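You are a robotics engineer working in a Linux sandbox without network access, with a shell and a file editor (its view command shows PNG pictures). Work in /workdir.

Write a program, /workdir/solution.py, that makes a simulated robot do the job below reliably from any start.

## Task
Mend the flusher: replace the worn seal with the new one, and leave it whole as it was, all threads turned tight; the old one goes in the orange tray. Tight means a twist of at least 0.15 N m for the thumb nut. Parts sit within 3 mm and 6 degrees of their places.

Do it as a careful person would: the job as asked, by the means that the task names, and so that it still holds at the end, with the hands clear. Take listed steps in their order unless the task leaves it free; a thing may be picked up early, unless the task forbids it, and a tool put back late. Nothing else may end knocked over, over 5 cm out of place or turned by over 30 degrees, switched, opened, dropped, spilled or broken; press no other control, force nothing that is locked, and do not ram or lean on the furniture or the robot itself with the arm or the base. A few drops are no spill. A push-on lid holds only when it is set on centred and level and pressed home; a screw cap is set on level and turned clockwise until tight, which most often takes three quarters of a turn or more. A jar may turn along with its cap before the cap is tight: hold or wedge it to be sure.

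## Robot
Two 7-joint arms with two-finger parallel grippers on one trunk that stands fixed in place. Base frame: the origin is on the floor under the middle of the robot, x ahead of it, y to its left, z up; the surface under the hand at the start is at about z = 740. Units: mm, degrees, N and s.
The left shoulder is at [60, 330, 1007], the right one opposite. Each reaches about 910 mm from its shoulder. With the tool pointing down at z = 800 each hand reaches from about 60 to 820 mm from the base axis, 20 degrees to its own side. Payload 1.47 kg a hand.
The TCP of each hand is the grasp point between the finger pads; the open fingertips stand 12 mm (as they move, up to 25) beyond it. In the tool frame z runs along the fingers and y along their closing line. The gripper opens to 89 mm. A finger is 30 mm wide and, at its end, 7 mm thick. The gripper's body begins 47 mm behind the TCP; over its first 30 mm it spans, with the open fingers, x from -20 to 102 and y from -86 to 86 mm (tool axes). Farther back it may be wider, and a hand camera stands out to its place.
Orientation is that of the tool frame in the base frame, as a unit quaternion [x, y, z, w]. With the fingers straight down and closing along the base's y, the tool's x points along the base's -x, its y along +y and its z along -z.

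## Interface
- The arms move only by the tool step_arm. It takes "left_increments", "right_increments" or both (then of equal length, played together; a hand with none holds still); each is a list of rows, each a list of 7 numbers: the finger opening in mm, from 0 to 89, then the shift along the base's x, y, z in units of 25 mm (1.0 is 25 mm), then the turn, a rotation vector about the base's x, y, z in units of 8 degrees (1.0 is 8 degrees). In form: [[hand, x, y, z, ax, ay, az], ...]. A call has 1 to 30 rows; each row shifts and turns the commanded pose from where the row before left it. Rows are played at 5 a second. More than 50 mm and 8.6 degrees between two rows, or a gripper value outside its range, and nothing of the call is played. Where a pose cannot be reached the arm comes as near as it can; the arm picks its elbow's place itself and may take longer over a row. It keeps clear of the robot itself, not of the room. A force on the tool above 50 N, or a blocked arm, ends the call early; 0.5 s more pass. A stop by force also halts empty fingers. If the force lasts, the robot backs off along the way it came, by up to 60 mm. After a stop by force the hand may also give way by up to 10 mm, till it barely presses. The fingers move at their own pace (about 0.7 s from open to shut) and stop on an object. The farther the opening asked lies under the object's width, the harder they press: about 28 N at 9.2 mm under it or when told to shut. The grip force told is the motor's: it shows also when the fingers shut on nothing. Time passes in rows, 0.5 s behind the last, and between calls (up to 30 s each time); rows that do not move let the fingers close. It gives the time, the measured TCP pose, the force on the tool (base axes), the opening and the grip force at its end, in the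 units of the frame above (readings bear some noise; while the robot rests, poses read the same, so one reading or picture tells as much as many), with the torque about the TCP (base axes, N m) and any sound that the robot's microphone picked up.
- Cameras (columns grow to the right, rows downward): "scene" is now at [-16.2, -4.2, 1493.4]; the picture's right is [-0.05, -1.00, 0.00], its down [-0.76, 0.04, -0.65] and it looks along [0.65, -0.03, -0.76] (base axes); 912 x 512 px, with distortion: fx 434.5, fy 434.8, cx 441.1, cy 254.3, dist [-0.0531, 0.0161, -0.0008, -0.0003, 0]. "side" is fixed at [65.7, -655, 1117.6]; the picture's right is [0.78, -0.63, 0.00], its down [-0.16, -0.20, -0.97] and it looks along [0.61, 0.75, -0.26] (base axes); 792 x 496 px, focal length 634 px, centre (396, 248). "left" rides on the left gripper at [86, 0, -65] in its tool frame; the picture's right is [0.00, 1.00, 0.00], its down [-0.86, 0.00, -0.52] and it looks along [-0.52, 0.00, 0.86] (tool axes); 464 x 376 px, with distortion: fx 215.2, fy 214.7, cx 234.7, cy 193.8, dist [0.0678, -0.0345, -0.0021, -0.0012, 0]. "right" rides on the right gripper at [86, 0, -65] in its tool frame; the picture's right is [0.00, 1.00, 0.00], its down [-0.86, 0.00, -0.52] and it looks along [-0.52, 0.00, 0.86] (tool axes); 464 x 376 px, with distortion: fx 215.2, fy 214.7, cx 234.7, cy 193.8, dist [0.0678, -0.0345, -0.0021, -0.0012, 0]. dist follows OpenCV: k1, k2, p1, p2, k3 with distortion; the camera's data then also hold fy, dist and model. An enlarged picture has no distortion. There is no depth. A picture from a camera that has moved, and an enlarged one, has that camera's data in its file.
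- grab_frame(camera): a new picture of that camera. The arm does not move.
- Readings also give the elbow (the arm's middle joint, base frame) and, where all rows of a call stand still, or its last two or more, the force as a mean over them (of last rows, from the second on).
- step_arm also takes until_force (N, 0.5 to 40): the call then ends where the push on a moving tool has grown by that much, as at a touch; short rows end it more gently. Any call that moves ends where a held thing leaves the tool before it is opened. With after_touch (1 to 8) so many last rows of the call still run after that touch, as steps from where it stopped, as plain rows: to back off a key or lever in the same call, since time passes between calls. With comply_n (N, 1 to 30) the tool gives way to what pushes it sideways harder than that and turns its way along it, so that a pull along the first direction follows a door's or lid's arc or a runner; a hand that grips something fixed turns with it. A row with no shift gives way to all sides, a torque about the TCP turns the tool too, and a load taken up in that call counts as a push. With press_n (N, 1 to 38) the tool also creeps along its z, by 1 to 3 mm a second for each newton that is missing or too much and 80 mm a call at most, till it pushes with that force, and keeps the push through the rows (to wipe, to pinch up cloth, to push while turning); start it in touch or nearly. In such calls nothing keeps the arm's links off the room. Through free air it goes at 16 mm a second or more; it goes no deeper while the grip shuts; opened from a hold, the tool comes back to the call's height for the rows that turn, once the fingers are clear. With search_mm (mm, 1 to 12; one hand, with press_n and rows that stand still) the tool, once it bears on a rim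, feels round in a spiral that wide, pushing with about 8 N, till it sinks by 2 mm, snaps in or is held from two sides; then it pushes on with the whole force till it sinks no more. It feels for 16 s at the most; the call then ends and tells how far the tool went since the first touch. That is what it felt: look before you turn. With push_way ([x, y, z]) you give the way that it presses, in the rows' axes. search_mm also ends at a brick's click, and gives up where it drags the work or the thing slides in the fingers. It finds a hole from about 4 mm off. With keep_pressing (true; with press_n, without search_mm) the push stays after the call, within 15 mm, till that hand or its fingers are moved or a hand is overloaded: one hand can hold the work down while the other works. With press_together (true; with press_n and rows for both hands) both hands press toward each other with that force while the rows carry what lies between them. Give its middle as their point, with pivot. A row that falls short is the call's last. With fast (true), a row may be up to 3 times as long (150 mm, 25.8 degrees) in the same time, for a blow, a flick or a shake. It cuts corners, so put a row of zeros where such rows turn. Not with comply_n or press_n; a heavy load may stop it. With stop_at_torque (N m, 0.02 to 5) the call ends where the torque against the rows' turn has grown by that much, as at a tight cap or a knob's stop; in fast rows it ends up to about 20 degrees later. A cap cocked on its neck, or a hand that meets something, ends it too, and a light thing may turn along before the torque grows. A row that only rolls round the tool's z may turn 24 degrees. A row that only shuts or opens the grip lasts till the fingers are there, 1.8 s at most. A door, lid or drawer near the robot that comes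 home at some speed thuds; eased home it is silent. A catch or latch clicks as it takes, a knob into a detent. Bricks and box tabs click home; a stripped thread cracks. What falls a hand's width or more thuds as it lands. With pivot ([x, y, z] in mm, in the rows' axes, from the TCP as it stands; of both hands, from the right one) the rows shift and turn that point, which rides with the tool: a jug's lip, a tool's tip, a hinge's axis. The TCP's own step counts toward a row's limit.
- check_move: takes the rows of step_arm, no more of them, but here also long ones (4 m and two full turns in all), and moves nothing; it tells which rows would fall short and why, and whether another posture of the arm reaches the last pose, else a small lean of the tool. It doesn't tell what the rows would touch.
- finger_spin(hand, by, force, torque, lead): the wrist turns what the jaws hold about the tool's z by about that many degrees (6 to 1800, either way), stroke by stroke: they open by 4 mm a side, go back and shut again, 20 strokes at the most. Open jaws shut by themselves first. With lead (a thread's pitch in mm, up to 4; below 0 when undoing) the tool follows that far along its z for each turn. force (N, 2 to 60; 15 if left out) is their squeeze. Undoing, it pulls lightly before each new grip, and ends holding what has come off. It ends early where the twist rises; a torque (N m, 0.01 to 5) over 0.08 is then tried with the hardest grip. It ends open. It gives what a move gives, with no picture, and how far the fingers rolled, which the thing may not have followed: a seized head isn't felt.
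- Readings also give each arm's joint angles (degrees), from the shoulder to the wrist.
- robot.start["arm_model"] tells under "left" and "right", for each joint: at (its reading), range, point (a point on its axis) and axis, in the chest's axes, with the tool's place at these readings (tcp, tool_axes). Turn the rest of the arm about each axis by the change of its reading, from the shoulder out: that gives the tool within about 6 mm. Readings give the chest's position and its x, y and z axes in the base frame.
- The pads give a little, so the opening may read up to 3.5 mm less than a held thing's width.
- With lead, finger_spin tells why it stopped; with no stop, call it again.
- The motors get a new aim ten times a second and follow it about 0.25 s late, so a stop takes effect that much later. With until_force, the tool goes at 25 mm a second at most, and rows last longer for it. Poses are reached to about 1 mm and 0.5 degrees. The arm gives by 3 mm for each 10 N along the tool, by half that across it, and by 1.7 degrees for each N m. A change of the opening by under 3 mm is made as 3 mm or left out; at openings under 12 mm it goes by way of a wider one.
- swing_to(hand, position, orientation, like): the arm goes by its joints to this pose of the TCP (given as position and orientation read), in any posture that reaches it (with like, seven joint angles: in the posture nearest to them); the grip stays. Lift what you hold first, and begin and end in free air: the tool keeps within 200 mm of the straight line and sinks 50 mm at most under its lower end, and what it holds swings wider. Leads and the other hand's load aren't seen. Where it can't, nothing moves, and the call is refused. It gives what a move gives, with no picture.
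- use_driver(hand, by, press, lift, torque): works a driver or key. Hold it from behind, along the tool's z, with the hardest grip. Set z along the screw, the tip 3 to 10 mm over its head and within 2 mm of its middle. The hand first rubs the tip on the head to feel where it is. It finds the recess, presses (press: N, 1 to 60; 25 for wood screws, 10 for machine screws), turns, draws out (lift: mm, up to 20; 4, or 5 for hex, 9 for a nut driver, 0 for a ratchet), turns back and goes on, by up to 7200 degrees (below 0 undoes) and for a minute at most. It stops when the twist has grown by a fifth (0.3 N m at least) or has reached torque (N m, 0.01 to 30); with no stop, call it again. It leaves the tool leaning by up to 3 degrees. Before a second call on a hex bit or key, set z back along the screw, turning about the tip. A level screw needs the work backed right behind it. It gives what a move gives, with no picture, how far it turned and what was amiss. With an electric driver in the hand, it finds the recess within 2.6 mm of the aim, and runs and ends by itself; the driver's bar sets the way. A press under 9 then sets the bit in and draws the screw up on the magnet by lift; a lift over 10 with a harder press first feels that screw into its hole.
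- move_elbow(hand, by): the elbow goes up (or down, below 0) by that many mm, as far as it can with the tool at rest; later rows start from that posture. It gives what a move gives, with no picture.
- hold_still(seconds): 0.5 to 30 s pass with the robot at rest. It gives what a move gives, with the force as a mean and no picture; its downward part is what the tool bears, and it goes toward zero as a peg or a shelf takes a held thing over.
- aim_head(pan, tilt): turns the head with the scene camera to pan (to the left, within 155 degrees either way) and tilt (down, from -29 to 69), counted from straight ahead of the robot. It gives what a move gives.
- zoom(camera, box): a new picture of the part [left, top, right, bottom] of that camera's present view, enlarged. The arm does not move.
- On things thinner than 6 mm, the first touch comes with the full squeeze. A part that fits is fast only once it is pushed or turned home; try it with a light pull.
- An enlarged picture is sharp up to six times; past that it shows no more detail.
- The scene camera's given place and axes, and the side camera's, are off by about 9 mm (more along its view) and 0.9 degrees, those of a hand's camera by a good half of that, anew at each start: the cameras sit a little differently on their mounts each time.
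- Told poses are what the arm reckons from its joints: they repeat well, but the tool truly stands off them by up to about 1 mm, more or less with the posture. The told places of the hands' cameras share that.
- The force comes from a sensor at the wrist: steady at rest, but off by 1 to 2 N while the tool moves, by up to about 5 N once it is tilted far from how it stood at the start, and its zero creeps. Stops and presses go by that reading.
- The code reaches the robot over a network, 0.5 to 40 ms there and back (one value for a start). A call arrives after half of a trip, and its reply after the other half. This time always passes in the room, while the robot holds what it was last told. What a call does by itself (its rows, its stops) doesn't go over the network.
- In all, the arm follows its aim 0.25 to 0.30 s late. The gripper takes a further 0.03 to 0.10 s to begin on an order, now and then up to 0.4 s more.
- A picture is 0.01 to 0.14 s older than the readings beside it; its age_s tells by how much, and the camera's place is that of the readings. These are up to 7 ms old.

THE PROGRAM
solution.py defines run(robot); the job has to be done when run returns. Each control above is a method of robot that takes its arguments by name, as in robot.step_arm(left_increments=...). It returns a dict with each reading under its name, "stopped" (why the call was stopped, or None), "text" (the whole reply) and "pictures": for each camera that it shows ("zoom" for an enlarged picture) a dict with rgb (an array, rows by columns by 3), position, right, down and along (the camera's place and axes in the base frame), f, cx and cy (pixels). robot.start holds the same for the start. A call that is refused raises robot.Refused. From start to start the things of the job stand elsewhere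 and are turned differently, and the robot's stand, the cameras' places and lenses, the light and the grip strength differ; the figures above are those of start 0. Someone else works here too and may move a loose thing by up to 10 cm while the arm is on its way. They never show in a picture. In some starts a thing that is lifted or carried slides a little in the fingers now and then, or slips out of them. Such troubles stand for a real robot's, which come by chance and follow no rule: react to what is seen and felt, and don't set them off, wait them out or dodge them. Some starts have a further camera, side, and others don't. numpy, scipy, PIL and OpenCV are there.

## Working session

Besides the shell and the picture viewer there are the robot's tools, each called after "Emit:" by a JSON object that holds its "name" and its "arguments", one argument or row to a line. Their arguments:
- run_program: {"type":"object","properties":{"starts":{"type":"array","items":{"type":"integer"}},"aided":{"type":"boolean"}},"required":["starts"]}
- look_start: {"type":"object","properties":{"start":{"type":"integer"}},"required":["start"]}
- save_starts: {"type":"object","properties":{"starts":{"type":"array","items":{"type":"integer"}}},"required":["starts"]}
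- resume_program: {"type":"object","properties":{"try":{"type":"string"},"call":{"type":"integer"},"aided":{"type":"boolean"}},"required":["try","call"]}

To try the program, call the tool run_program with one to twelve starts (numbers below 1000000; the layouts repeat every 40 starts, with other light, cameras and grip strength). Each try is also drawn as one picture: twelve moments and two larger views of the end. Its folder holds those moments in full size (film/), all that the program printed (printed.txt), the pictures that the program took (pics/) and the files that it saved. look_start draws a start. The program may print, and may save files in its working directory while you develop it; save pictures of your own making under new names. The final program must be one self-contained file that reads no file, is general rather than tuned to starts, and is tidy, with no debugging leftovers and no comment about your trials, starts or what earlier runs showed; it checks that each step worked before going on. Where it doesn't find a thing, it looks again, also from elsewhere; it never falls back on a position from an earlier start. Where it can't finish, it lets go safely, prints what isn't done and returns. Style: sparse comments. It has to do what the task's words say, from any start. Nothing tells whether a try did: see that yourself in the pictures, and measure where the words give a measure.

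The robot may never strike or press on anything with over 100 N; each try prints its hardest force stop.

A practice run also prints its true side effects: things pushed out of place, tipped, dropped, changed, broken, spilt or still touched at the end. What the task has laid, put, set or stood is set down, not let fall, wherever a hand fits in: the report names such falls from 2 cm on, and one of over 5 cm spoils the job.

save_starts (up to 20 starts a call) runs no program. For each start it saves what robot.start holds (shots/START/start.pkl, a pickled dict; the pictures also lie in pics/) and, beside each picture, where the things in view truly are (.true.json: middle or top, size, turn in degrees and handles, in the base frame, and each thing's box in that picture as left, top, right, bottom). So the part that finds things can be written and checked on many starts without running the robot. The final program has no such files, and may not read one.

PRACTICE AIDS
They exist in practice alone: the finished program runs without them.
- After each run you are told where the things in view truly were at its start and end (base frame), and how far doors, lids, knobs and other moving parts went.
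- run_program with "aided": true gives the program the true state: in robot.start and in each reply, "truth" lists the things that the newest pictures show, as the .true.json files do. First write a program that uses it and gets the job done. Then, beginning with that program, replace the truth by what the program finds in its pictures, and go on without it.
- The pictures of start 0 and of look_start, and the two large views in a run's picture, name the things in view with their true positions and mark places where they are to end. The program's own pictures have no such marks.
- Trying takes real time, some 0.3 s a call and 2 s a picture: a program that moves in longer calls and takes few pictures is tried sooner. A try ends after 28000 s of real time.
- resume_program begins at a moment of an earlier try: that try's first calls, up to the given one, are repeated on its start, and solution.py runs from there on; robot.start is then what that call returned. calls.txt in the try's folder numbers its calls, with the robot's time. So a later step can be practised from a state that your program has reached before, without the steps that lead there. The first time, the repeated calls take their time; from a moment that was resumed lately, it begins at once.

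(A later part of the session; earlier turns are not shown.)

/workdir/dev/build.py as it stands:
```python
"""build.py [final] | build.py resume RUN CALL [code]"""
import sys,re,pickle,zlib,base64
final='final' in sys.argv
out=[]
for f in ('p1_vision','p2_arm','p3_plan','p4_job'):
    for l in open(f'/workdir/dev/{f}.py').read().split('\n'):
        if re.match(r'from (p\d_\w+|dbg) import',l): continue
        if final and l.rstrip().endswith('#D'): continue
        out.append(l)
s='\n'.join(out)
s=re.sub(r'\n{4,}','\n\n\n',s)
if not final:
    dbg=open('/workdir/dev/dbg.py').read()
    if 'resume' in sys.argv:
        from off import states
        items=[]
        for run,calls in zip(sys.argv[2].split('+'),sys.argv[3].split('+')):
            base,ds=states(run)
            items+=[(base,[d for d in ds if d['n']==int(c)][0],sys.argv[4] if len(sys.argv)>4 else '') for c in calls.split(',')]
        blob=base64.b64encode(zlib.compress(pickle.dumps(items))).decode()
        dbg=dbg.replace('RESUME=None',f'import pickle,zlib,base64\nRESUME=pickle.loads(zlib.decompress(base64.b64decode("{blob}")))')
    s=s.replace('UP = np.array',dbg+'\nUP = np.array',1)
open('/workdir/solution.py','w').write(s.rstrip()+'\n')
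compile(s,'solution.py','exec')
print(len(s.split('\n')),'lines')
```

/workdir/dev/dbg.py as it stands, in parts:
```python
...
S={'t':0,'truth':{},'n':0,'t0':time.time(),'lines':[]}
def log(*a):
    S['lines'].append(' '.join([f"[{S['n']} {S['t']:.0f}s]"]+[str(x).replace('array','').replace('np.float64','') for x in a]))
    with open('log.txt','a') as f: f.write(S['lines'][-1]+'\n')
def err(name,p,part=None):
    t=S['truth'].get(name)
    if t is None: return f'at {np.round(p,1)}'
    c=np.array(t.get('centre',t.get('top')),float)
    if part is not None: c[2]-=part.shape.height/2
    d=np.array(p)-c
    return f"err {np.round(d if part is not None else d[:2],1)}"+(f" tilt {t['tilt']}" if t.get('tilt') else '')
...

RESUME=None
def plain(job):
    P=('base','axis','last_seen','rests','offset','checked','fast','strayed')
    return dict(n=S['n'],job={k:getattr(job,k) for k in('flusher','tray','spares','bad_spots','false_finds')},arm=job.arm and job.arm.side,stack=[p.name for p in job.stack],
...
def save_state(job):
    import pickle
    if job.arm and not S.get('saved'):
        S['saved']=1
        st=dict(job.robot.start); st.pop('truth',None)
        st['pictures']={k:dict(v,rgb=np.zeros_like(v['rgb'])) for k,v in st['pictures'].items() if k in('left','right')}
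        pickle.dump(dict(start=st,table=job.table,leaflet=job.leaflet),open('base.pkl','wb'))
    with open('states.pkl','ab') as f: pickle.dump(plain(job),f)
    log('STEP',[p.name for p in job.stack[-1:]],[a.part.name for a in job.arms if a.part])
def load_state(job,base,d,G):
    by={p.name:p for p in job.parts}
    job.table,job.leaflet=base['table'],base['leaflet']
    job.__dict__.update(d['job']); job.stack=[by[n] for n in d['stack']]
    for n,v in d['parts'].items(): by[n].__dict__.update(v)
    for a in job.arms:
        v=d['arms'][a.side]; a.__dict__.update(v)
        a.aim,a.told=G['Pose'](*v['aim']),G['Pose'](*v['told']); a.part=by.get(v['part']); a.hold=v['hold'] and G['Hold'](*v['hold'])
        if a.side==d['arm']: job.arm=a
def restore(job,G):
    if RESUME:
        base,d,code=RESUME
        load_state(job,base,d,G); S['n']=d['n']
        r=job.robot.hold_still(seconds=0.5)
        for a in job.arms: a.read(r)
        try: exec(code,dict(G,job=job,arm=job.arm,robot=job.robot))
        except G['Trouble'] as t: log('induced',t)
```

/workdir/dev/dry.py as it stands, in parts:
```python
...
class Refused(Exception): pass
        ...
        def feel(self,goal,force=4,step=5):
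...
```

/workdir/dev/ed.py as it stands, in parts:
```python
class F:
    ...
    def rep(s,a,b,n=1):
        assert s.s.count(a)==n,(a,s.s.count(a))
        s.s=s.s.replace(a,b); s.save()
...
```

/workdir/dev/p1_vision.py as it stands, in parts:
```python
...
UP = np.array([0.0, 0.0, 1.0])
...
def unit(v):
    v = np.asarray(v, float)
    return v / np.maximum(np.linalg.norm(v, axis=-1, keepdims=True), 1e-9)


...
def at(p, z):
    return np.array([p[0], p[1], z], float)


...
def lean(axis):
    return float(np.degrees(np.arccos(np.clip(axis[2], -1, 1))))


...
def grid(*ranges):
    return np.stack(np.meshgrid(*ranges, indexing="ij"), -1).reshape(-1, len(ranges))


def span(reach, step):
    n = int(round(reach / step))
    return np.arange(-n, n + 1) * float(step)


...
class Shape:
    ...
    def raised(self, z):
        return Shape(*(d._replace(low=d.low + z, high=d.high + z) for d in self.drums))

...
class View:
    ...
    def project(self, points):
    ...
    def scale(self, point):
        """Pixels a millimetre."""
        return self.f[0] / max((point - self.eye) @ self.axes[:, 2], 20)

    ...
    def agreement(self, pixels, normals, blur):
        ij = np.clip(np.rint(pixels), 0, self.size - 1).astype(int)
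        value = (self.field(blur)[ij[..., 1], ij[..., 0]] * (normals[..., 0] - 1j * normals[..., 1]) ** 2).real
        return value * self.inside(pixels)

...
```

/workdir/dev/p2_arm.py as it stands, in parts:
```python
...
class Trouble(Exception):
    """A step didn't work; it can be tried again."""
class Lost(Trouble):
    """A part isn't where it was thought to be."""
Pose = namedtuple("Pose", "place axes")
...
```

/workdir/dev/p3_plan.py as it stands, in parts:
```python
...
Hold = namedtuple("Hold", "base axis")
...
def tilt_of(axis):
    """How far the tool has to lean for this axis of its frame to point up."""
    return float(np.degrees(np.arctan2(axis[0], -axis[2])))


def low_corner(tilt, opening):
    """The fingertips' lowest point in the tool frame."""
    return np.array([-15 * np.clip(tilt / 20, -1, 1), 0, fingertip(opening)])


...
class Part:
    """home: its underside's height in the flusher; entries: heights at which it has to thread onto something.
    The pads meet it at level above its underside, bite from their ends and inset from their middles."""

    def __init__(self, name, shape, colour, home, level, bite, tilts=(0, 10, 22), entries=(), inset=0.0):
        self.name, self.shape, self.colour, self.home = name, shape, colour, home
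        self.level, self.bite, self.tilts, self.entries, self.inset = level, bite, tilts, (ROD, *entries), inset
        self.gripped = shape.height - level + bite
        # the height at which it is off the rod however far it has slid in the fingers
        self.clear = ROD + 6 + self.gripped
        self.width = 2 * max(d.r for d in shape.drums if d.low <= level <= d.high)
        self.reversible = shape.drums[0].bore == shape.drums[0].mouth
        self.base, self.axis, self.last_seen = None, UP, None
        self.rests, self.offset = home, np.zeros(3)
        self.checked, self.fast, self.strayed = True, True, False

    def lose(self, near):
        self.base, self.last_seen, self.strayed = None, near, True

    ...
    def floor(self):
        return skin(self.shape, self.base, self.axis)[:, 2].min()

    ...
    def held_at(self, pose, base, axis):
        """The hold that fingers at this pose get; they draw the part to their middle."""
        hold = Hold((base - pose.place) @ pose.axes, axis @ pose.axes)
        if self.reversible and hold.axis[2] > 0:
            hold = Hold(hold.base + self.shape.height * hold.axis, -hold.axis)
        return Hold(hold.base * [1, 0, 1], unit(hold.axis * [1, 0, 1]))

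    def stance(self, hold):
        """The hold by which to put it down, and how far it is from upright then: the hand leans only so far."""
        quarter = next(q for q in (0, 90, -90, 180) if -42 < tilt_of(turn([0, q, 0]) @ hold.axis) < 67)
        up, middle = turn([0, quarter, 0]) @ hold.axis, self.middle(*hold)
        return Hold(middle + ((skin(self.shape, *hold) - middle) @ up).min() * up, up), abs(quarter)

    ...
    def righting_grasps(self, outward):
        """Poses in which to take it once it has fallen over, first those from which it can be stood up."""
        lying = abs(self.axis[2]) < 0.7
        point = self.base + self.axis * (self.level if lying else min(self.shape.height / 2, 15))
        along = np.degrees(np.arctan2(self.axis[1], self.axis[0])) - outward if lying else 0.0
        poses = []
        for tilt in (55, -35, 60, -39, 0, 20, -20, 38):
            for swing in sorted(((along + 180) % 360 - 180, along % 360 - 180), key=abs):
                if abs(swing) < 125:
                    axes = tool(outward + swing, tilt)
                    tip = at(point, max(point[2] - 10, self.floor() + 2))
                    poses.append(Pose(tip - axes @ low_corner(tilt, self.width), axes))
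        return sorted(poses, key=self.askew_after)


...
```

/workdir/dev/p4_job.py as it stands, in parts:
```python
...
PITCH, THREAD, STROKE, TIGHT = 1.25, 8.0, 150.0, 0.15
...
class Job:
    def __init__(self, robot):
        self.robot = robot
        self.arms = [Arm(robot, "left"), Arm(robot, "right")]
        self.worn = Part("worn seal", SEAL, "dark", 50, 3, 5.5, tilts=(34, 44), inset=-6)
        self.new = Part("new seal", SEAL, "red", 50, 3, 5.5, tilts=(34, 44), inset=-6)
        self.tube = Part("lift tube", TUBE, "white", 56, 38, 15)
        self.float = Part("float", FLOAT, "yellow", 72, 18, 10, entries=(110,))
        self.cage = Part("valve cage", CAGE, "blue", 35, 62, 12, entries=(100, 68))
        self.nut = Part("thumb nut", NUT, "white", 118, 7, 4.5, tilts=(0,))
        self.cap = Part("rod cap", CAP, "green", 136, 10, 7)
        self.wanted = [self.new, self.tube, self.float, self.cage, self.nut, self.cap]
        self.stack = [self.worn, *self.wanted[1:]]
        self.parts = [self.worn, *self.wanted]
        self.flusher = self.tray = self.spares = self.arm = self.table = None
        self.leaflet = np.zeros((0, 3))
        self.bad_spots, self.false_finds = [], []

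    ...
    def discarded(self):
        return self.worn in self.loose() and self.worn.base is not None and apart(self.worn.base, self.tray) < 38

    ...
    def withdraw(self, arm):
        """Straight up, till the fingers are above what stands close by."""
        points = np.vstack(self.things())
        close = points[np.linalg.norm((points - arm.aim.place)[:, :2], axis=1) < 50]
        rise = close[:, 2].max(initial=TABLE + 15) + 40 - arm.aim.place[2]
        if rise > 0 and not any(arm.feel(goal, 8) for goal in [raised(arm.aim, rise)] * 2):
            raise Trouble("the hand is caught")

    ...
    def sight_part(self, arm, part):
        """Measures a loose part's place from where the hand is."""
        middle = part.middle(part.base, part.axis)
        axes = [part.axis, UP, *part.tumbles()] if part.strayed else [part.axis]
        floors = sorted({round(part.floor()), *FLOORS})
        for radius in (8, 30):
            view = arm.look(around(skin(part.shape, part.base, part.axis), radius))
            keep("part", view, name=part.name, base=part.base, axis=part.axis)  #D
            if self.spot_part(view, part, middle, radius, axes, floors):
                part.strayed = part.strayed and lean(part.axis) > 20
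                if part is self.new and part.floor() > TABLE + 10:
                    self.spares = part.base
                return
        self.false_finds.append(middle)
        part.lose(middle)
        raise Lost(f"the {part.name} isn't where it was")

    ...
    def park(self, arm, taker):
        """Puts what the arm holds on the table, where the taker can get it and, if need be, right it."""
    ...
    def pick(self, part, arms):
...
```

View /workdir/dev/m309.png

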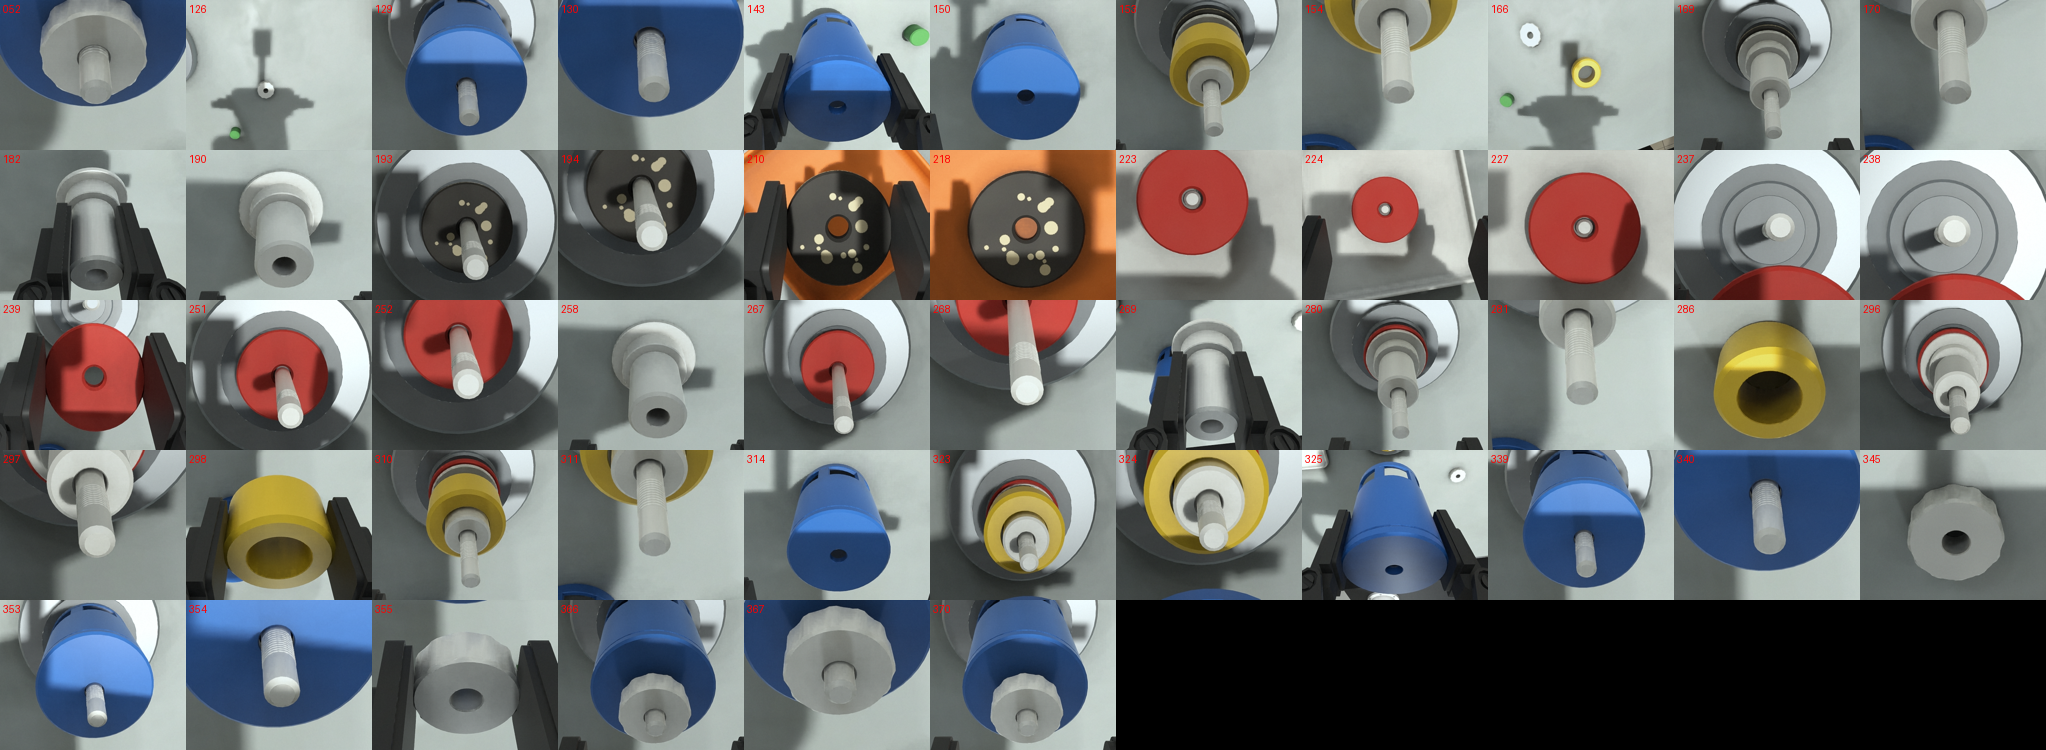

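```bash
cd /workdir/dev; cat ed.py; grep -h "   on thumb nut" /workdir/runs/0[2-5]*/log.txt | awk '{print $6}' | sort -n | awk '{a[NR]=$1} END{print NR, a[1],a[2],a[3],a[int(NR/2)],a[NR-2],a[NR-1],a[NR]}'; grep -n "reversible" *.py; grep -n "def search" -A28 p1_vision.py | tail -8; sed -n 527,553p p4_job.py; cat dry.py | head -70
```

```text
class F:
    def __init__(s,name): s.name='/workdir/dev/'+name; s.s=open(s.name).read()
    def rep(s,a,b,n=1):
        assert s.s.count(a)==n,(a,s.s.count(a))
        s.s=s.s.replace(a,b); s.save()
    def block(s,start,end,new):
        i=s.s.index(start); j=s.s.index(end,i+1) if end else len(s.s)
        s.s=s.s[:i]+new+s.s[j:]; s.save()
    def save(s): open(s.name,'w').write(s.s)
128 -1.2 -1.2 -1.0 -0.5 0.2 0.3 0.5
final_052.py:705:        self.reversible = shape.drums[0].bore == shape.drums[0].mouth
final_052.py:729:        ways = np.radians(np.arange(0, 180 if self.reversible else 360, 15))
final_052.py:730:        return [unit([np.cos(a), np.sin(a), slope]) for a in ways] + [-UP] * (not self.reversible)
final_052.py:757:        if self.reversible and hold.axis[2] > 0:
p3_plan.py:55:        self.reversible = shape.drums[0].bore == shape.drums[0].mouth
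p3_plan.py:79:        ways = np.radians(np.arange(0, 180 if self.reversible else 360, 15))
p3_plan.py:80:        return [unit([np.cos(a), np.sin(a), slope]) for a in ways] + [-UP] * (not self.reversible)
p3_plan.py:107:        if self.reversible and hold.axis[2] > 0:
319-    return sorted(fits, key=lambda fit: -fit.score)
320-
321-
322-# ---------------------------------------------------------------- colours, tray, leaflet and table
323-
324-# lowest hue, highest hue, lowest saturation
325-COLOURS = {"blue": (203, 232, 0.42), "green": (85, 145, 0.42), "yellow": (36, 62, 0.55),
326-           "orange": (15, 36, 0.52), "red": (345, 373, 0.5)}
        return (-12 < tilt_of(hold.axis) < max(part.tilts) + 15
                and room.choose([hold], self.flusher, (part.home, ROD + 12))[1] is not None)

    def put_on(self, part):
        arm = self.arm
        end = part.home + THREAD * (part is self.nut)
        for _ in range(3):
            pose = self.over_flusher(arm, [arm.hold], part, (end, ROD + 12), ROD + 12, part.shape.radius + 10)[1]
            if not self.sight_hold(arm):
                break
        if not part.checked:
            raise Trouble(f"the {part.name} can't be made out in the hand")
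        pose = pose_for(arm.hold, self.flusher, heading_of(pose))
        arm.move(raised(pose, ROD + 18), 20.0)
        slack = arm.force
        for entry in part.entries:
            pose = self.thread(arm, pose, entry)
        if part is self.cap:
            arm.feel(raised(pose, end - 12), 22, 1.2)
        elif self.slide(arm, pose.place[2] + end + 4, slack, [(5, 5.0), (6, 5.0), (7, 3.0), (9, 2.0), (11, 2.0)]):
            arm.feel(raised(arm.aim, -10), 4, 1.2)
        log("   on", part.name, round(arm.told.place[2] - pose.place[2] - end, 1), arm.force)  #D
        snapped = part is self.cap and "snap" in arm.text
        self.leave_on_rod(arm)
        part.fast = snapped

    def press_cap(self):
"""Planning-only simulation with perfect perception and random mishaps."""
import sys,pickle,time,traceback
import p4_job,dbg,p2_arm
from p4_job import *
np.set_printoptions(precision=0,suppress=True,linewidth=200)
L=pickle.load(open('layouts.pkl','rb')); REAL=pickle.load(open('real.pkl','rb'))
class Refused(Exception): pass
def simulate(s,seed=0,mishaps=0.0,verbose=False):
    lay=L[s%40]; rng=np.random.default_rng(seed*100+s); notes=[]; say=(lambda *a:print('   ',*a)) if verbose else (lambda *a:None)
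    def note(*a): notes.append(' '.join(map(str,a))); say(*a)
    p4_job.log=lambda *a: note(*a) if a[0]=='TROUBLE' else None
    p4_job.save_state=lambda job:None; p4_job.keep=lambda *a,**k:None; p4_job.print=lambda *a:None
    class R: start=lay['start']
    R.Refused=Refused
    true={}; stats=dict(moves=0,length=0.0,low=99,picks=0)
    def drop(arm):
        part=arm.part; b=arm.held()[0]
        for _ in range(200):
            spot=at(b+rng.normal(0,35,3),TABLE); axes=part.tumbles(); axis=UP if not axes or rng.random()<0.4 else axes[rng.integers(len(axes))] if rng.random()<0.8 else axes[-1]
            base=part.resting(spot,axis)
            if cKDTree(np.vstack(job.things())).query(skin(part.shape,base,axis))[0].min()>7 and spot[0]>310: break
        else: return
        true[part]=(base,axis); arm.width=0; note('drop',part.name,base,np.round(axis*10))
    class A(Arm):
        def play(self,goal,step,**o):
            n=np.linalg.norm(goal.place-self.aim.place); stats['moves']+=1; stats['length']+=n
            if self.skeleton(goal)[2]<0: note('UNREACHABLE',goal.place)
            fell=self.part and n>60 and apart(goal.place,self.aim.place)>30 and rng.random()<mishaps
            if fell: self.told=between(self.aim,goal,rng.random()); drop(self)
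            self.aim=self.told=goal; self.stopped=''
            self.check_hold(); return True
        def feel(self,goal,force=4,step=5):
            if self.part and apart(self.held()[0],job.flusher)>20:
                floor=TABLE+4*(apart(self.held()[0],job.tray)<50)
                z=skin(self.part.shape,goal.place+goal.axes@self.hold.base,goal.axes@self.hold.axis)[:,2].min()
                if z<floor-0.5: self.play(raised(goal,floor-z),1); return False
            if self.part and apart(self.held()[0],job.flusher)<20:
                z=(goal.place+goal.axes@self.hold.base)[2]-TABLE-self.part.home
                if z<-0.5: self.play(raised(goal,-z),1); return False
            return self.play(goal,step)
        def grip(self,opening): self.opening=self.width=float(np.clip(opening,0,89))
        def let_go(self,opening):
            if self.part: 
                b,a=self.held(); true[self.part]=(b,a if abs(a[2])<0.9 else UP*np.sign(a[2]))
            Arm.let_go(self,opening)
        def lift_elbow(self): pass
        def can_follow(self,path): return path is not None
        def swing(self,goal): self.aim=self.told=goal; self.joints=np.array(self.easy_posture(goal)); self.fell_short=False
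        def look(self,points=None): return 'view'
    p4_job.Arm=A
    class J(Job):
        def survey(self):
            for arm in self.arms: arm.swing(self.aside(arm))
            places=grid(np.arange(290,1100,20.0),np.arange(-700,700,20.0),[TABLE]); edge=np.minimum(places[:,0]-280,700-np.abs(places[:,1]))
            table,board=REAL.get(s,((places,edge),lay['board']))
            self.note_places(lay['flusher'],lay['seal'],lay['tray'],table,board)
            true[self.new]=(lay['seal'],UP)
        def calibrate(self,arm,shape,guess,axis=UP):
            top=skin(shape,guess,axis)[:,2].max(); n=0
            for swing,height in((0,80),(50,35),(-50,35),(0,35),(25,60)):
                pose=self.vantage(arm,at(guess,top+height),swing)
                if pose is not None and n<4: self.travel(arm,pose); n+=1
            if n>=3: arm.calibrated=True
            else: note('poor calibration',n)
            if arm is not self.arm: note('second arm')
            return guess
        def close_on(self,arm,part,base,axis=UP):
            part.checked=True; arm.width=part.width; arm.opening=part.width-12; arm.part,arm.hold=part,part.held_at(arm.told,base,axis); stats['picks']+=1
            say('grip',arm.side,part.name,base,'tilt',round(tilt_of(UP@arm.told.axes)),'swing',round((heading_of(arm.told)-arm.heading(base)+180)%360-180))
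        def sight_flusher(self,arm): return 'view'
```

```bash
cd /workdir/dev; cat > e1.py <<'EOF'
from ed import F
v=F('p1_vision.py')
v.rep('''    return sorted(fits, key=lambda fit: -fit.score)

''','''    return sorted(fits, key=lambda fit: -fit.score)


def ring_in(view, centre, radius):
    """How clearly a fine level ring shows round centre, counting only what shows on opposite sides at once."""
    a = np.linspace(0, 2 * np.pi, 48, endpoint=False)
    centres = centre + grid(span(1, 0.1), span(1, 0.1), [0.0])[:, None]
    clear = []
    for r in (radius, radius + 0.7):
        pixels = view.project(centres + r * np.column_stack([np.cos(a), np.sin(a), 0 * a]))
        way = unit(np.roll(pixels, -1, 1) - np.roll(pixels, 1, 1))
        clear.append(np.maximum(view.agreement(pixels, np.stack([-way[..., 1], way[..., 0]], -1), 1.5), 0))
    return float(np.minimum(*np.split(np.maximum(clear[0] - clear[1], 0), 2, axis=1)).mean(1).max())

''')
p=F('p3_plan.py')
p.rep('''    The pads meet it at level above its underside, bite from their ends and inset from their middles."""

    def __init__(self, name, shape, colour, home, level, bite, tilts=(0, 10, 22), entries=(), inset=0.0):
        self.name, self.shape, self.colour, self.home = name, shape, colour, home
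''','''    The pads meet it at level above its underside, bite from their ends and inset from their middles.
    chamfer: the radius of a chamfer round the hole, if only that tells its underside from its top."""

    def __init__(self, name, shape, colour, home, level, bite, tilts=(0, 10, 22), entries=(), inset=0.0, chamfer=0.0):
        self.name, self.shape, self.colour, self.home, self.chamfer = name, shape, colour, home, chamfer
''')
p.rep('''        self.reversible = shape.drums[0].bore == shape.drums[0].mouth
''','')
p.rep('''        ways = np.radians(np.arange(0, 180 if self.reversible else 360, 15))
        return [unit([np.cos(a), np.sin(a), slope]) for a in ways] + [-UP] * (not self.reversible)
''','''        ways = np.radians(np.arange(0, 180 if self.chamfer else 360, 15))
        return [unit([np.cos(a), np.sin(a), slope]) for a in ways] + [-UP] * (not self.chamfer)

    def turned_over(self, base, axis):
        return base + self.shape.height * axis, -axis

    def tell_ends(self, view, presumed):
        """Points its axis by the chamfer, or else as presumed; tells whether it is clear which end is which."""
        if not self.chamfer:
            return True
        top = at(self.base, self.floor() + self.shape.height)
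        clear = abs(self.axis[2]) > 0.9 and unit(view.eye - top)[2] > 0.7 and view.scale(top) > 4.5
        log("  ends", self.name, clear, round(unit(view.eye - top)[2], 2), round(view.scale(top), 1), round(ring_in(view, top, self.chamfer), 2), err(self.name, self.base))  #D
        if clear:
            presumed = -UP if ring_in(view, top, self.chamfer) > 0.31 else UP
        if self.axis @ presumed < -0.5:
            self.base, self.axis = self.turned_over(self.base, self.axis)
        return clear
''')
p.rep('''        hold = Hold((base - pose.place) @ pose.axes, axis @ pose.axes)
        if self.reversible and hold.axis[2] > 0:
            hold = Hold(hold.base + self.shape.height * hold.axis, -hold.axis)
        return Hold(hold.base * [1, 0, 1], unit(hold.axis * [1, 0, 1]))
''','''        return Hold((base - pose.place) @ pose.axes * [1, 0, 1], unit(axis @ pose.axes * [1, 0, 1]))
''')
p.rep('''                    poses.append(Pose(tip - axes @ low_corner(tilt, self.width), axes))
''','''                    place = tip - axes @ low_corner(tilt, self.width)
                    foot, up = self.stance(self.held_at(Pose(place, axes), self.base, self.axis))[0]
                    # the fingertips mustn't stand out so far that it falls when it is put down
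                    fall = (foot - low_corner(tilt_of(up), self.width)) @ up
                    poses.append(Pose(place + max(fall - 6, 0) * (axes @ up), axes))
''')
j=F('p4_job.py')
j.rep('entries=(110,))','entries=(110,), chamfer=14.0)')
j.rep('4.5, tilts=(0,))','4.5, tilts=(0,), chamfer=5.3)')
j.rep('''                part.strayed = part.strayed and lean(part.axis) > 20
''','''                if part.strayed:
                    part.strayed = not part.tell_ends(view, axes[0]) or lean(part.axis) > 20
''')
j.rep('''            arm.feel(raised(arm.aim, -10), 4, 1.2)
''','''            if arm.feel(raised(arm.aim, -10), 4, 1.2) and part is self.nut:
                arm.hold, part.strayed = Hold(*part.turned_over(*arm.hold)), True
                arm.feel(raised(pose, part.clear), 8)
                raise Trouble("the thumb nut slides past its thread, so it is upside down")
''')
EOF
PYTHONPATH=. python3 e1.py; head -5 p3_plan.py; sed -n 70,130p dry.py
```

```text
from p2_arm import *  #D


# ---------------------------------------------------------------- parts and paths

        def sight_flusher(self,arm): return 'view'
        def sight_rod(self,arm): pass
        def feel_floor(self,arm,pose,part): self.reach_down(arm,pose,part)
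        def on_rod(self,view,part): return self.flusher+part.home*UP if part not in true or apart(true[part][0],self.flusher)<10 else None
        def sight_hold(self,arm): return False
        def sight_part(self,arm,part):
            b,a=true[part]
            if apart(b,part.base)>30: part.lose(part.base); raise Lost('moved '+part.name)
            part.base,part.axis=b,a
        def spot_part(self,view,part,near,radius,axes,floors):
            if apart(true[part][0],near)<radius: part.base,part.axis=true[part]; return True
        def unscrew(self,pose): self.close_on(self.arm,self.nut,self.flusher+self.nut.home*UP)
        def press_cap(self): self.cap.fast=True
        def tighten(self): self.over_part(self.arm,self.nut); self.nut.fast=True
        def set_down(self,arm,place):
            part=arm.part; Job.set_down(self,arm,place); say('down',arm.side,part.name,place,np.round(part.axis*10))
            if part is not self.worn and rng.random()<mishaps/2:
                for _ in range(50):
                    b=true[part][0]+at(rng.uniform(-70,70,2),0)
                    if cKDTree(np.vstack(self.things([part]))).query(skin(part.shape,b,true[part][1]))[0].min()>10 and b[0]>310:
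                        true[part]=(b,true[part][1]); note('shifted',part.name,b); break
    job=J(R); p4_job.tray_in=lambda *a:(job.tray,True)
    t0=time.time(); end='ok'
    try: job.work()
    except Trouble as t:
        end='FAIL '+str(t)
        if verbose=='job': return job
    except Exception: end='CRASH '+traceback.format_exc()
    try: job.finish()
    except Exception: end+=' CRASH '+traceback.format_exc()
    return f"{s}/{seed} {end} picks {stats['picks']} len {stats['length']/1000:.0f} cpu {time.time()-t0:.0f} {[n for n in notes if not n.startswith(('TROUBLE','second'))][-3:] if end!='ok' or not mishaps else [n for n in notes if n.startswith(('TROUBLE','UNREACH','poor')) and 'left the' not in n and 'moved' not in n]}"
if __name__=='__main__':
    from multiprocessing import Pool
    starts=eval(sys.argv[1]); mis=float(sys.argv[2]) if len(sys.argv)>2 else 0; seed=eval(sys.argv[3]) if len(sys.argv)>3 else 0
    if isinstance(starts,int): print(simulate(starts,seed,mis,True))
    else:
        with Pool(2) as p:
            for r in p.starmap(simulate,[(s,k,mis) for s in starts for k in ([seed] if isinstance(seed,int) else seed)],1): print(r[:520])
```

```bash
cd /workdir/dev; sed -i '1a from dbg import log, err  #D' p3_plan.py; cat > e2.py <<'EOF'
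from ed import F
d=F('dbg.py')
d.rep("""    log('STEP',[p.name for p in job.stack[-1:]],[a.part.name for a in job.arms if a.part])
""","""    log('STEP',[p.name for p in job.stack[-1:]],[a.part.name for a in job.arms if a.part])
    if HOOK and not S.get('hooked') and job.arm and not job.stack and job.discarded() and not any(a.part for a in job.arms):
        S['hooked']=1; arm=job.arm
        for p in [getattr(job,n) for n in HOOK]:
            log('HOOK flips',p.name)
            try:
                p.base,p.axis=p.turned_over(p.base,p.axis); p.strayed=False
                for _ in range(8):
                    if arm.part: job.park(arm,arm)
                    elif lean(p.axis)<20: break
                    else: job.pick(p,[arm])
                p.lose(p.base)
            except Trouble as t:
                log('HOOK trouble',t)
                if not arm.part: job.withdraw(arm)
        log('HOOK done')
        raise Lost('test')
""")
d.rep("RESUME=None\n","RESUME=None\nHOOK=None\n")
b=F('build.py')
b.rep("    s=s.replace('UP = np.array'","    if 'hook' in sys.argv: dbg=dbg.replace('HOOK=None','HOOK='+repr(sys.argv[2].split(',')))\n    s=s.replace('UP = np.array'")
EOF
PYTHONPATH=. python3 e2.py; sed -i "s/p4_job.log=lambda \*a: note/p3_plan.log=lambda *a:None; p4_job.log=lambda *a: note/; s/import p4_job,dbg,p2_arm/import p4_job,dbg,p2_arm,p3_plan/" dry.py
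sed -i 's/axes\[rng.integers(len(axes))\] if rng.random()<0.8 else axes\[-1\]/axes[rng.integers(len(axes))]*(rng.choice([1,-1]) if part.chamfer else 1) if rng.random()<0.7 else -UP/' dry.py
time (PYTHONPATH=.:$PYTHONPATH OMP_NUM_THREADS=1 timeout 550 python3 dry.py "list(range(120,160))" 0.12 0 | cut -c1-200); python3 build.py hook nut,float
```

```text
120/0 FAIL the thumb nut slides past its thread, so it is upside down picks 19 len 16 cpu 3 ['drop valve cage [636.  51. 740.] [ 0.  0. 10.]', 'drop worn seal [594. 105. 740.] [ 0.  0. 10.]', 'drop th
121/0 FAIL the thumb nut slides past its thread, so it is upside down picks 16 len 14 cpu 4 ['shifted lift tube [536. -35. 740.]', 'drop float [524.  12. 740.] [ 0.  0. 10.]', 'drop thumb nut [489.  9
122/0 FAIL the thumb nut slides past its thread, so it is upside down picks 22 len 15 cpu 5 ['drop lift tube [592. 252. 794.] [ -0.  -0. -10.]', 'drop new seal [514. 424. 740.] [ 0.  0. 10.]', 'drop l
123/0 FAIL the thumb nut slides past its thread, so it is upside down picks 30 len 19 cpu 4 ['drop valve cage [399. -18. 740.] [ 0.  0. 10.]', 'drop valve cage [398. -29. 823.] [ -0.  -0. -10.]', 'dro
124/0 FAIL the thumb nut slides past its thread, so it is upside down picks 21 len 15 cpu 4 ['drop new seal [545. 188. 740.] [ 0.  0. 10.]', 'drop thumb nut [433. -68. 755.] [ 7. -7. -0.]', 'drop thum
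125/0 FAIL the thumb nut slides past its thread, so it is upside down picks 24 len 16 cpu 3 ['drop thumb nut [432.  58. 740.] [ 0.  0. 10.]', 'drop thumb nut [420. 153. 755.] [ -0. -10.  -0.]', 'drop 
126/0 FAIL the thumb nut slides past its thread, so it is upside down picks 20 len 16 cpu 3 ['drop float [563. 278. 740.] [ 0.  0. 10.]', 'drop thumb nut [507. 312. 755.] [7. 7. 0.]', 'shifted thumb n
127/0 FAIL the thumb nut slides past its thread, so it is upside down picks 23 len 23 cpu 4 ['shifted valve cage [427.   1. 740.]', 'drop thumb nut [576.  76. 740.] [ 0.  0. 10.]', 'drop thumb nut [53
128/0 FAIL the thumb nut slides past its thread, so it is upside down picks 19 len 15 cpu 3 ['drop float [616. 229. 740.] [ 0.  0. 10.]', 'drop thumb nut [502.  75. 740.] [ 0.  0. 10.]', 'drop thumb n
129/0 FAIL the thumb nut slides past its thread, so it is upside down picks 22 len 16 cpu 5 ['drop thumb nut [475. 190. 740.] [ 0.  0. 10.]', 'drop thumb nut [490. 195. 740.] [ 0.  0. 10.]', 'drop thu
130/0 FAIL the thumb nut slides past its thread, so it is upside down picks 16 len 19 cpu 11 ['drop lift tube [ 582. -233.  740.] [ 0.  0. 10.]', 'drop thumb nut [ 567. -401.  755.] [ 5. -9. -0.]', 'd
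131/0 FAIL the thumb nut slides past its thread, so it is upside down picks 21 len 17 cpu 4 ['drop worn seal [568. 204. 740.] [ 0.  0. 10.]', 'drop thumb nut [448.  81. 755.] [7. 7. 0.]', 'shifted thu
132/0 FAIL the thumb nut slides past its thread, so it is upside down picks 19 len 16 cpu 3 ['drop lift tube [502.  84. 762.] [ 8. -5. -2.]', 'drop valve cage [588. 196. 769.] [-10.   0.   0.]', 'drop
133/0 FAIL the thumb nut slides past its thread, so it is upside down picks 20 len 21 cpu 7 ['drop lift tube [ 760. -261.  794.] [ -0.  -0. -10.]', 'drop lift tube [ 433. -614.  762.] [ 5.  8. -2.]', 
134/0 FAIL the thumb nut slides past its thread, so it is upside down picks 21 len 15 cpu 5 ['drop thumb nut [544. 106. 740.] [ 0.  0. 10.]', 'drop thumb nut [507. 145. 740.] [ 0.  0. 10.]', 'shifted 
135/0 FAIL the lift tube is out of reach picks 7 len 7 cpu 2 ['drop lift tube [402.  80. 762.] [ 3.  9. -2.]']
136/0 FAIL the thumb nut slides past its thread, so it is upside down picks 24 len 19 cpu 4 ['drop thumb nut [571.  82. 754.] [-10.  -3.  -0.]', 'drop thumb nut [494.  64. 754.] [-7.  7.  0.]', 'drop 
137/0 FAIL the thumb nut slides past its thread, so it is upside down picks 22 len 16 cpu 3 ['drop thumb nut [546. 249. 755.] [  3. -10.  -0.]', 'shifted thumb nut [550. 263. 752.]', 'drop thumb nut [
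138/0 FAIL the thumb nut slides past its thread, so it is upside down picks 19 len 14 cpu 4 ['drop valve cage [471.  25. 769.] [ -0. -10.   0.]']
139/0 FAIL the thumb nut slides past its thread, so it is upside down picks 22 len 15 cpu 5 ['drop valve cage [346. 124. 823.] [ -0.  -0. -10.]', 'drop valve cage [500.  65. 769.] [-10.   3.   0.]', '
140/0 FAIL the thumb nut slides past its thread, so it is upside down picks 30 len 27 cpu 7 ['drop lift tube [568. 112. 762.] [ 9. -3. -2.]', 'drop float [471. 122. 762.] [ 9. -5. -0.]', 'drop valve c
141/0 FAIL the thumb nut is out of reach picks 12 len 11 cpu 4 ['drop float [557. 136. 740.] [ 0.  0. 10.]', 'drop valve cage [518. 289. 740.] [ 0.  0. 10.]', 'drop thumb nut [537. 234. 740.] [ 0.  0.
142/0 FAIL the thumb nut is out of reach picks 20 len 14 cpu 4 ['drop float [678.  61. 762.] [-9.  5.  0.]', 'drop float [531. -10. 762.] [-5. -9. -0.]', 'drop thumb nut [624. 171. 740.] [ 0.  0. 10.]
143/0 FAIL the lift tube is out of reach picks 8 len 9 cpu 2 ['drop valve cage [485. 264. 740.] [ 0.  0. 10.]', 'drop lift tube [461. 325. 762.] [10.  0. -2.]']
144/0 FAIL the thumb nut slides past its thread, so it is upside down picks 20 len 15 cpu 4 ['drop lift tube [443. 258. 794.] [ -0.  -0. -10.]', 'drop lift tube [343.  39. 740.] [ 0.  0. 10.]', 'drop 
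145/0 FAIL the thumb nut slides past its thread, so it is upside down picks 18 len 14 cpu 3 ['drop thumb nut [536. 211. 755.] [ -3. -10.  -0.]', 'drop thumb nut [557. 210. 754.] [-10.   3.   0.]', 'sh
146/0 FAIL the float is out of reach picks 9 len 12 cpu 2 ['drop valve cage [499. -12. 740.] [ 0.  0. 10.]', 'drop float [450.  66. 762.] [7. 7. 0.]', 'drop worn seal [625. -30. 740.] [ 0.  0. 10.]']
147/0 FAIL the thumb nut slides past its thread, so it is upside down picks 21 len 18 cpu 3 ['drop worn seal [699.  -3. 740.] [ 0.  0. 10.]', 'drop new seal [701. 234. 740.] [ 0.  0. 10.]', 'drop new 
148/0 FAIL the thumb nut slides past its thread, so it is upside down picks 23 len 16 cpu 4 ['drop valve cage [480. 238. 740.] [ 0.  0. 10.]', 'drop thumb nut [498. 247. 740.] [ 0.  0. 10.]', 'drop th
149/0 FAIL the thumb nut slides past its thread, so it is upside down picks 21 len 22 cpu 4 ['drop valve cage [560.  59. 740.] [ 0.  0. 10.]', 'shifted thumb nut [488.  35. 752.]', 'shifted thumb nut 
150/0 FAIL the thumb nut slides past its thread, so it is upside down picks 23 len 15 cpu 4 ['drop float [483. 337. 768.] [ -0.  -0. -10.]', 'drop float [480. 484. 762.] [-9.  5.  0.]', 'shifted thumb
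151/0 FAIL the thumb nut slides past its thread, so it is upside down picks 21 len 14 cpu 4 ['drop lift tube [458. 310. 794.] [ -0.  -0. -10.]', 'drop float [507.  73. 740.] [ 0.  0. 10.]', 'drop thum
152/0 FAIL the thumb nut slides past its thread, so it is upside down picks 22 len 16 cpu 3 ['shifted thumb nut [497. 217. 752.]', 'drop thumb nut [539. 155. 755.] [ -3. -10.  -0.]', 'drop thumb nut [
153/0 FAIL the thumb nut slides past its thread, so it is upside down picks 24 len 18 cpu 3 ['drop thumb nut [499.  56. 740.] [ 0.  0. 10.]', 'drop thumb nut [590.  21. 755.] [ 9. -5. -0.]', 'drop thu
154/0 FAIL the thumb nut is out of reach picks 13 len 21 cpu 7 ['drop lift tube [402. 181. 762.] [ 8.  5. -2.]', 'drop lift tube [424. 143. 740.] [ 0.  0. 10.]', 'drop thumb nut [ 497. -348.  754.] [-
155/0 FAIL the worn seal is out of reach picks 7 len 13 cpu 2 ['drop lift tube [ 606. -211.  794.] [ -0.  -0. -10.]', 'drop worn seal [ 563. -139.  740.] [ 0.  0. 10.]', 'drop worn seal [475. 202. 740
156/0 FAIL the thumb nut slides past its thread, so it is upside down picks 21 len 16 cpu 3 ['drop float [ 462. -143.  762.] [-10.  -0.  -0.]', 'shifted thumb nut [463. 160. 754.]', 'shifted thumb nut
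157/0 FAIL the thumb nut slides past its thread, so it is upside down picks 21 len 18 cpu 2 ['drop worn seal [ 487. -217.  740.] [ 0.  0. 10.]', 'drop thumb nut [554.  74. 754.] [-10.   3.   0.]', 'dr
158/0 FAIL the thumb nut slides past its thread, so it is upside down picks 26 len 30 cpu 7 ['drop thumb nut [ 636. -356.  740.] [ 0.  0. 10.]', 'drop thumb nut [ 634. -361.  740.] [ 0.  0. 10.]', 'sh
159/0 FAIL the thumb nut slides past its thread, so it is upside down picks 28 len 17 cpu 4 ['drop lift tube [530. 234. 794.] [ -0.  -0. -10.]', 'drop thumb nut [487. 174. 740.] [ 0.  0. 10.]', 'drop 
1802 lines
real	1m21.397s
user	2m39.118s
sys	0m0.317s
```

```bash
cd /workdir/dev; sed -i 's/-TABLE-self.part.home$/-TABLE-self.part.home-THREAD*(self.part is job.nut)/' dry.py; grep -c "THREAD" dry.py; (PYTHONPATH=.:$PYTHONPATH OMP_NUM_THREADS=1 timeout 550 python3 dry.py "list(range(120,160))" 0.12 "[0,1]" > dry_new.txt); cut -d' ' -f2- dry_new.txt | sed 's/ picks.*//' | sort | uniq -c
```

```text
1
      1 FAIL the float is out of reach
      4 FAIL the lift tube is out of reach
      1 FAIL the right arm has no clear path
      4 FAIL the rod cap is out of reach
      1 FAIL the worn seal is out of reach
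     69 ok
```

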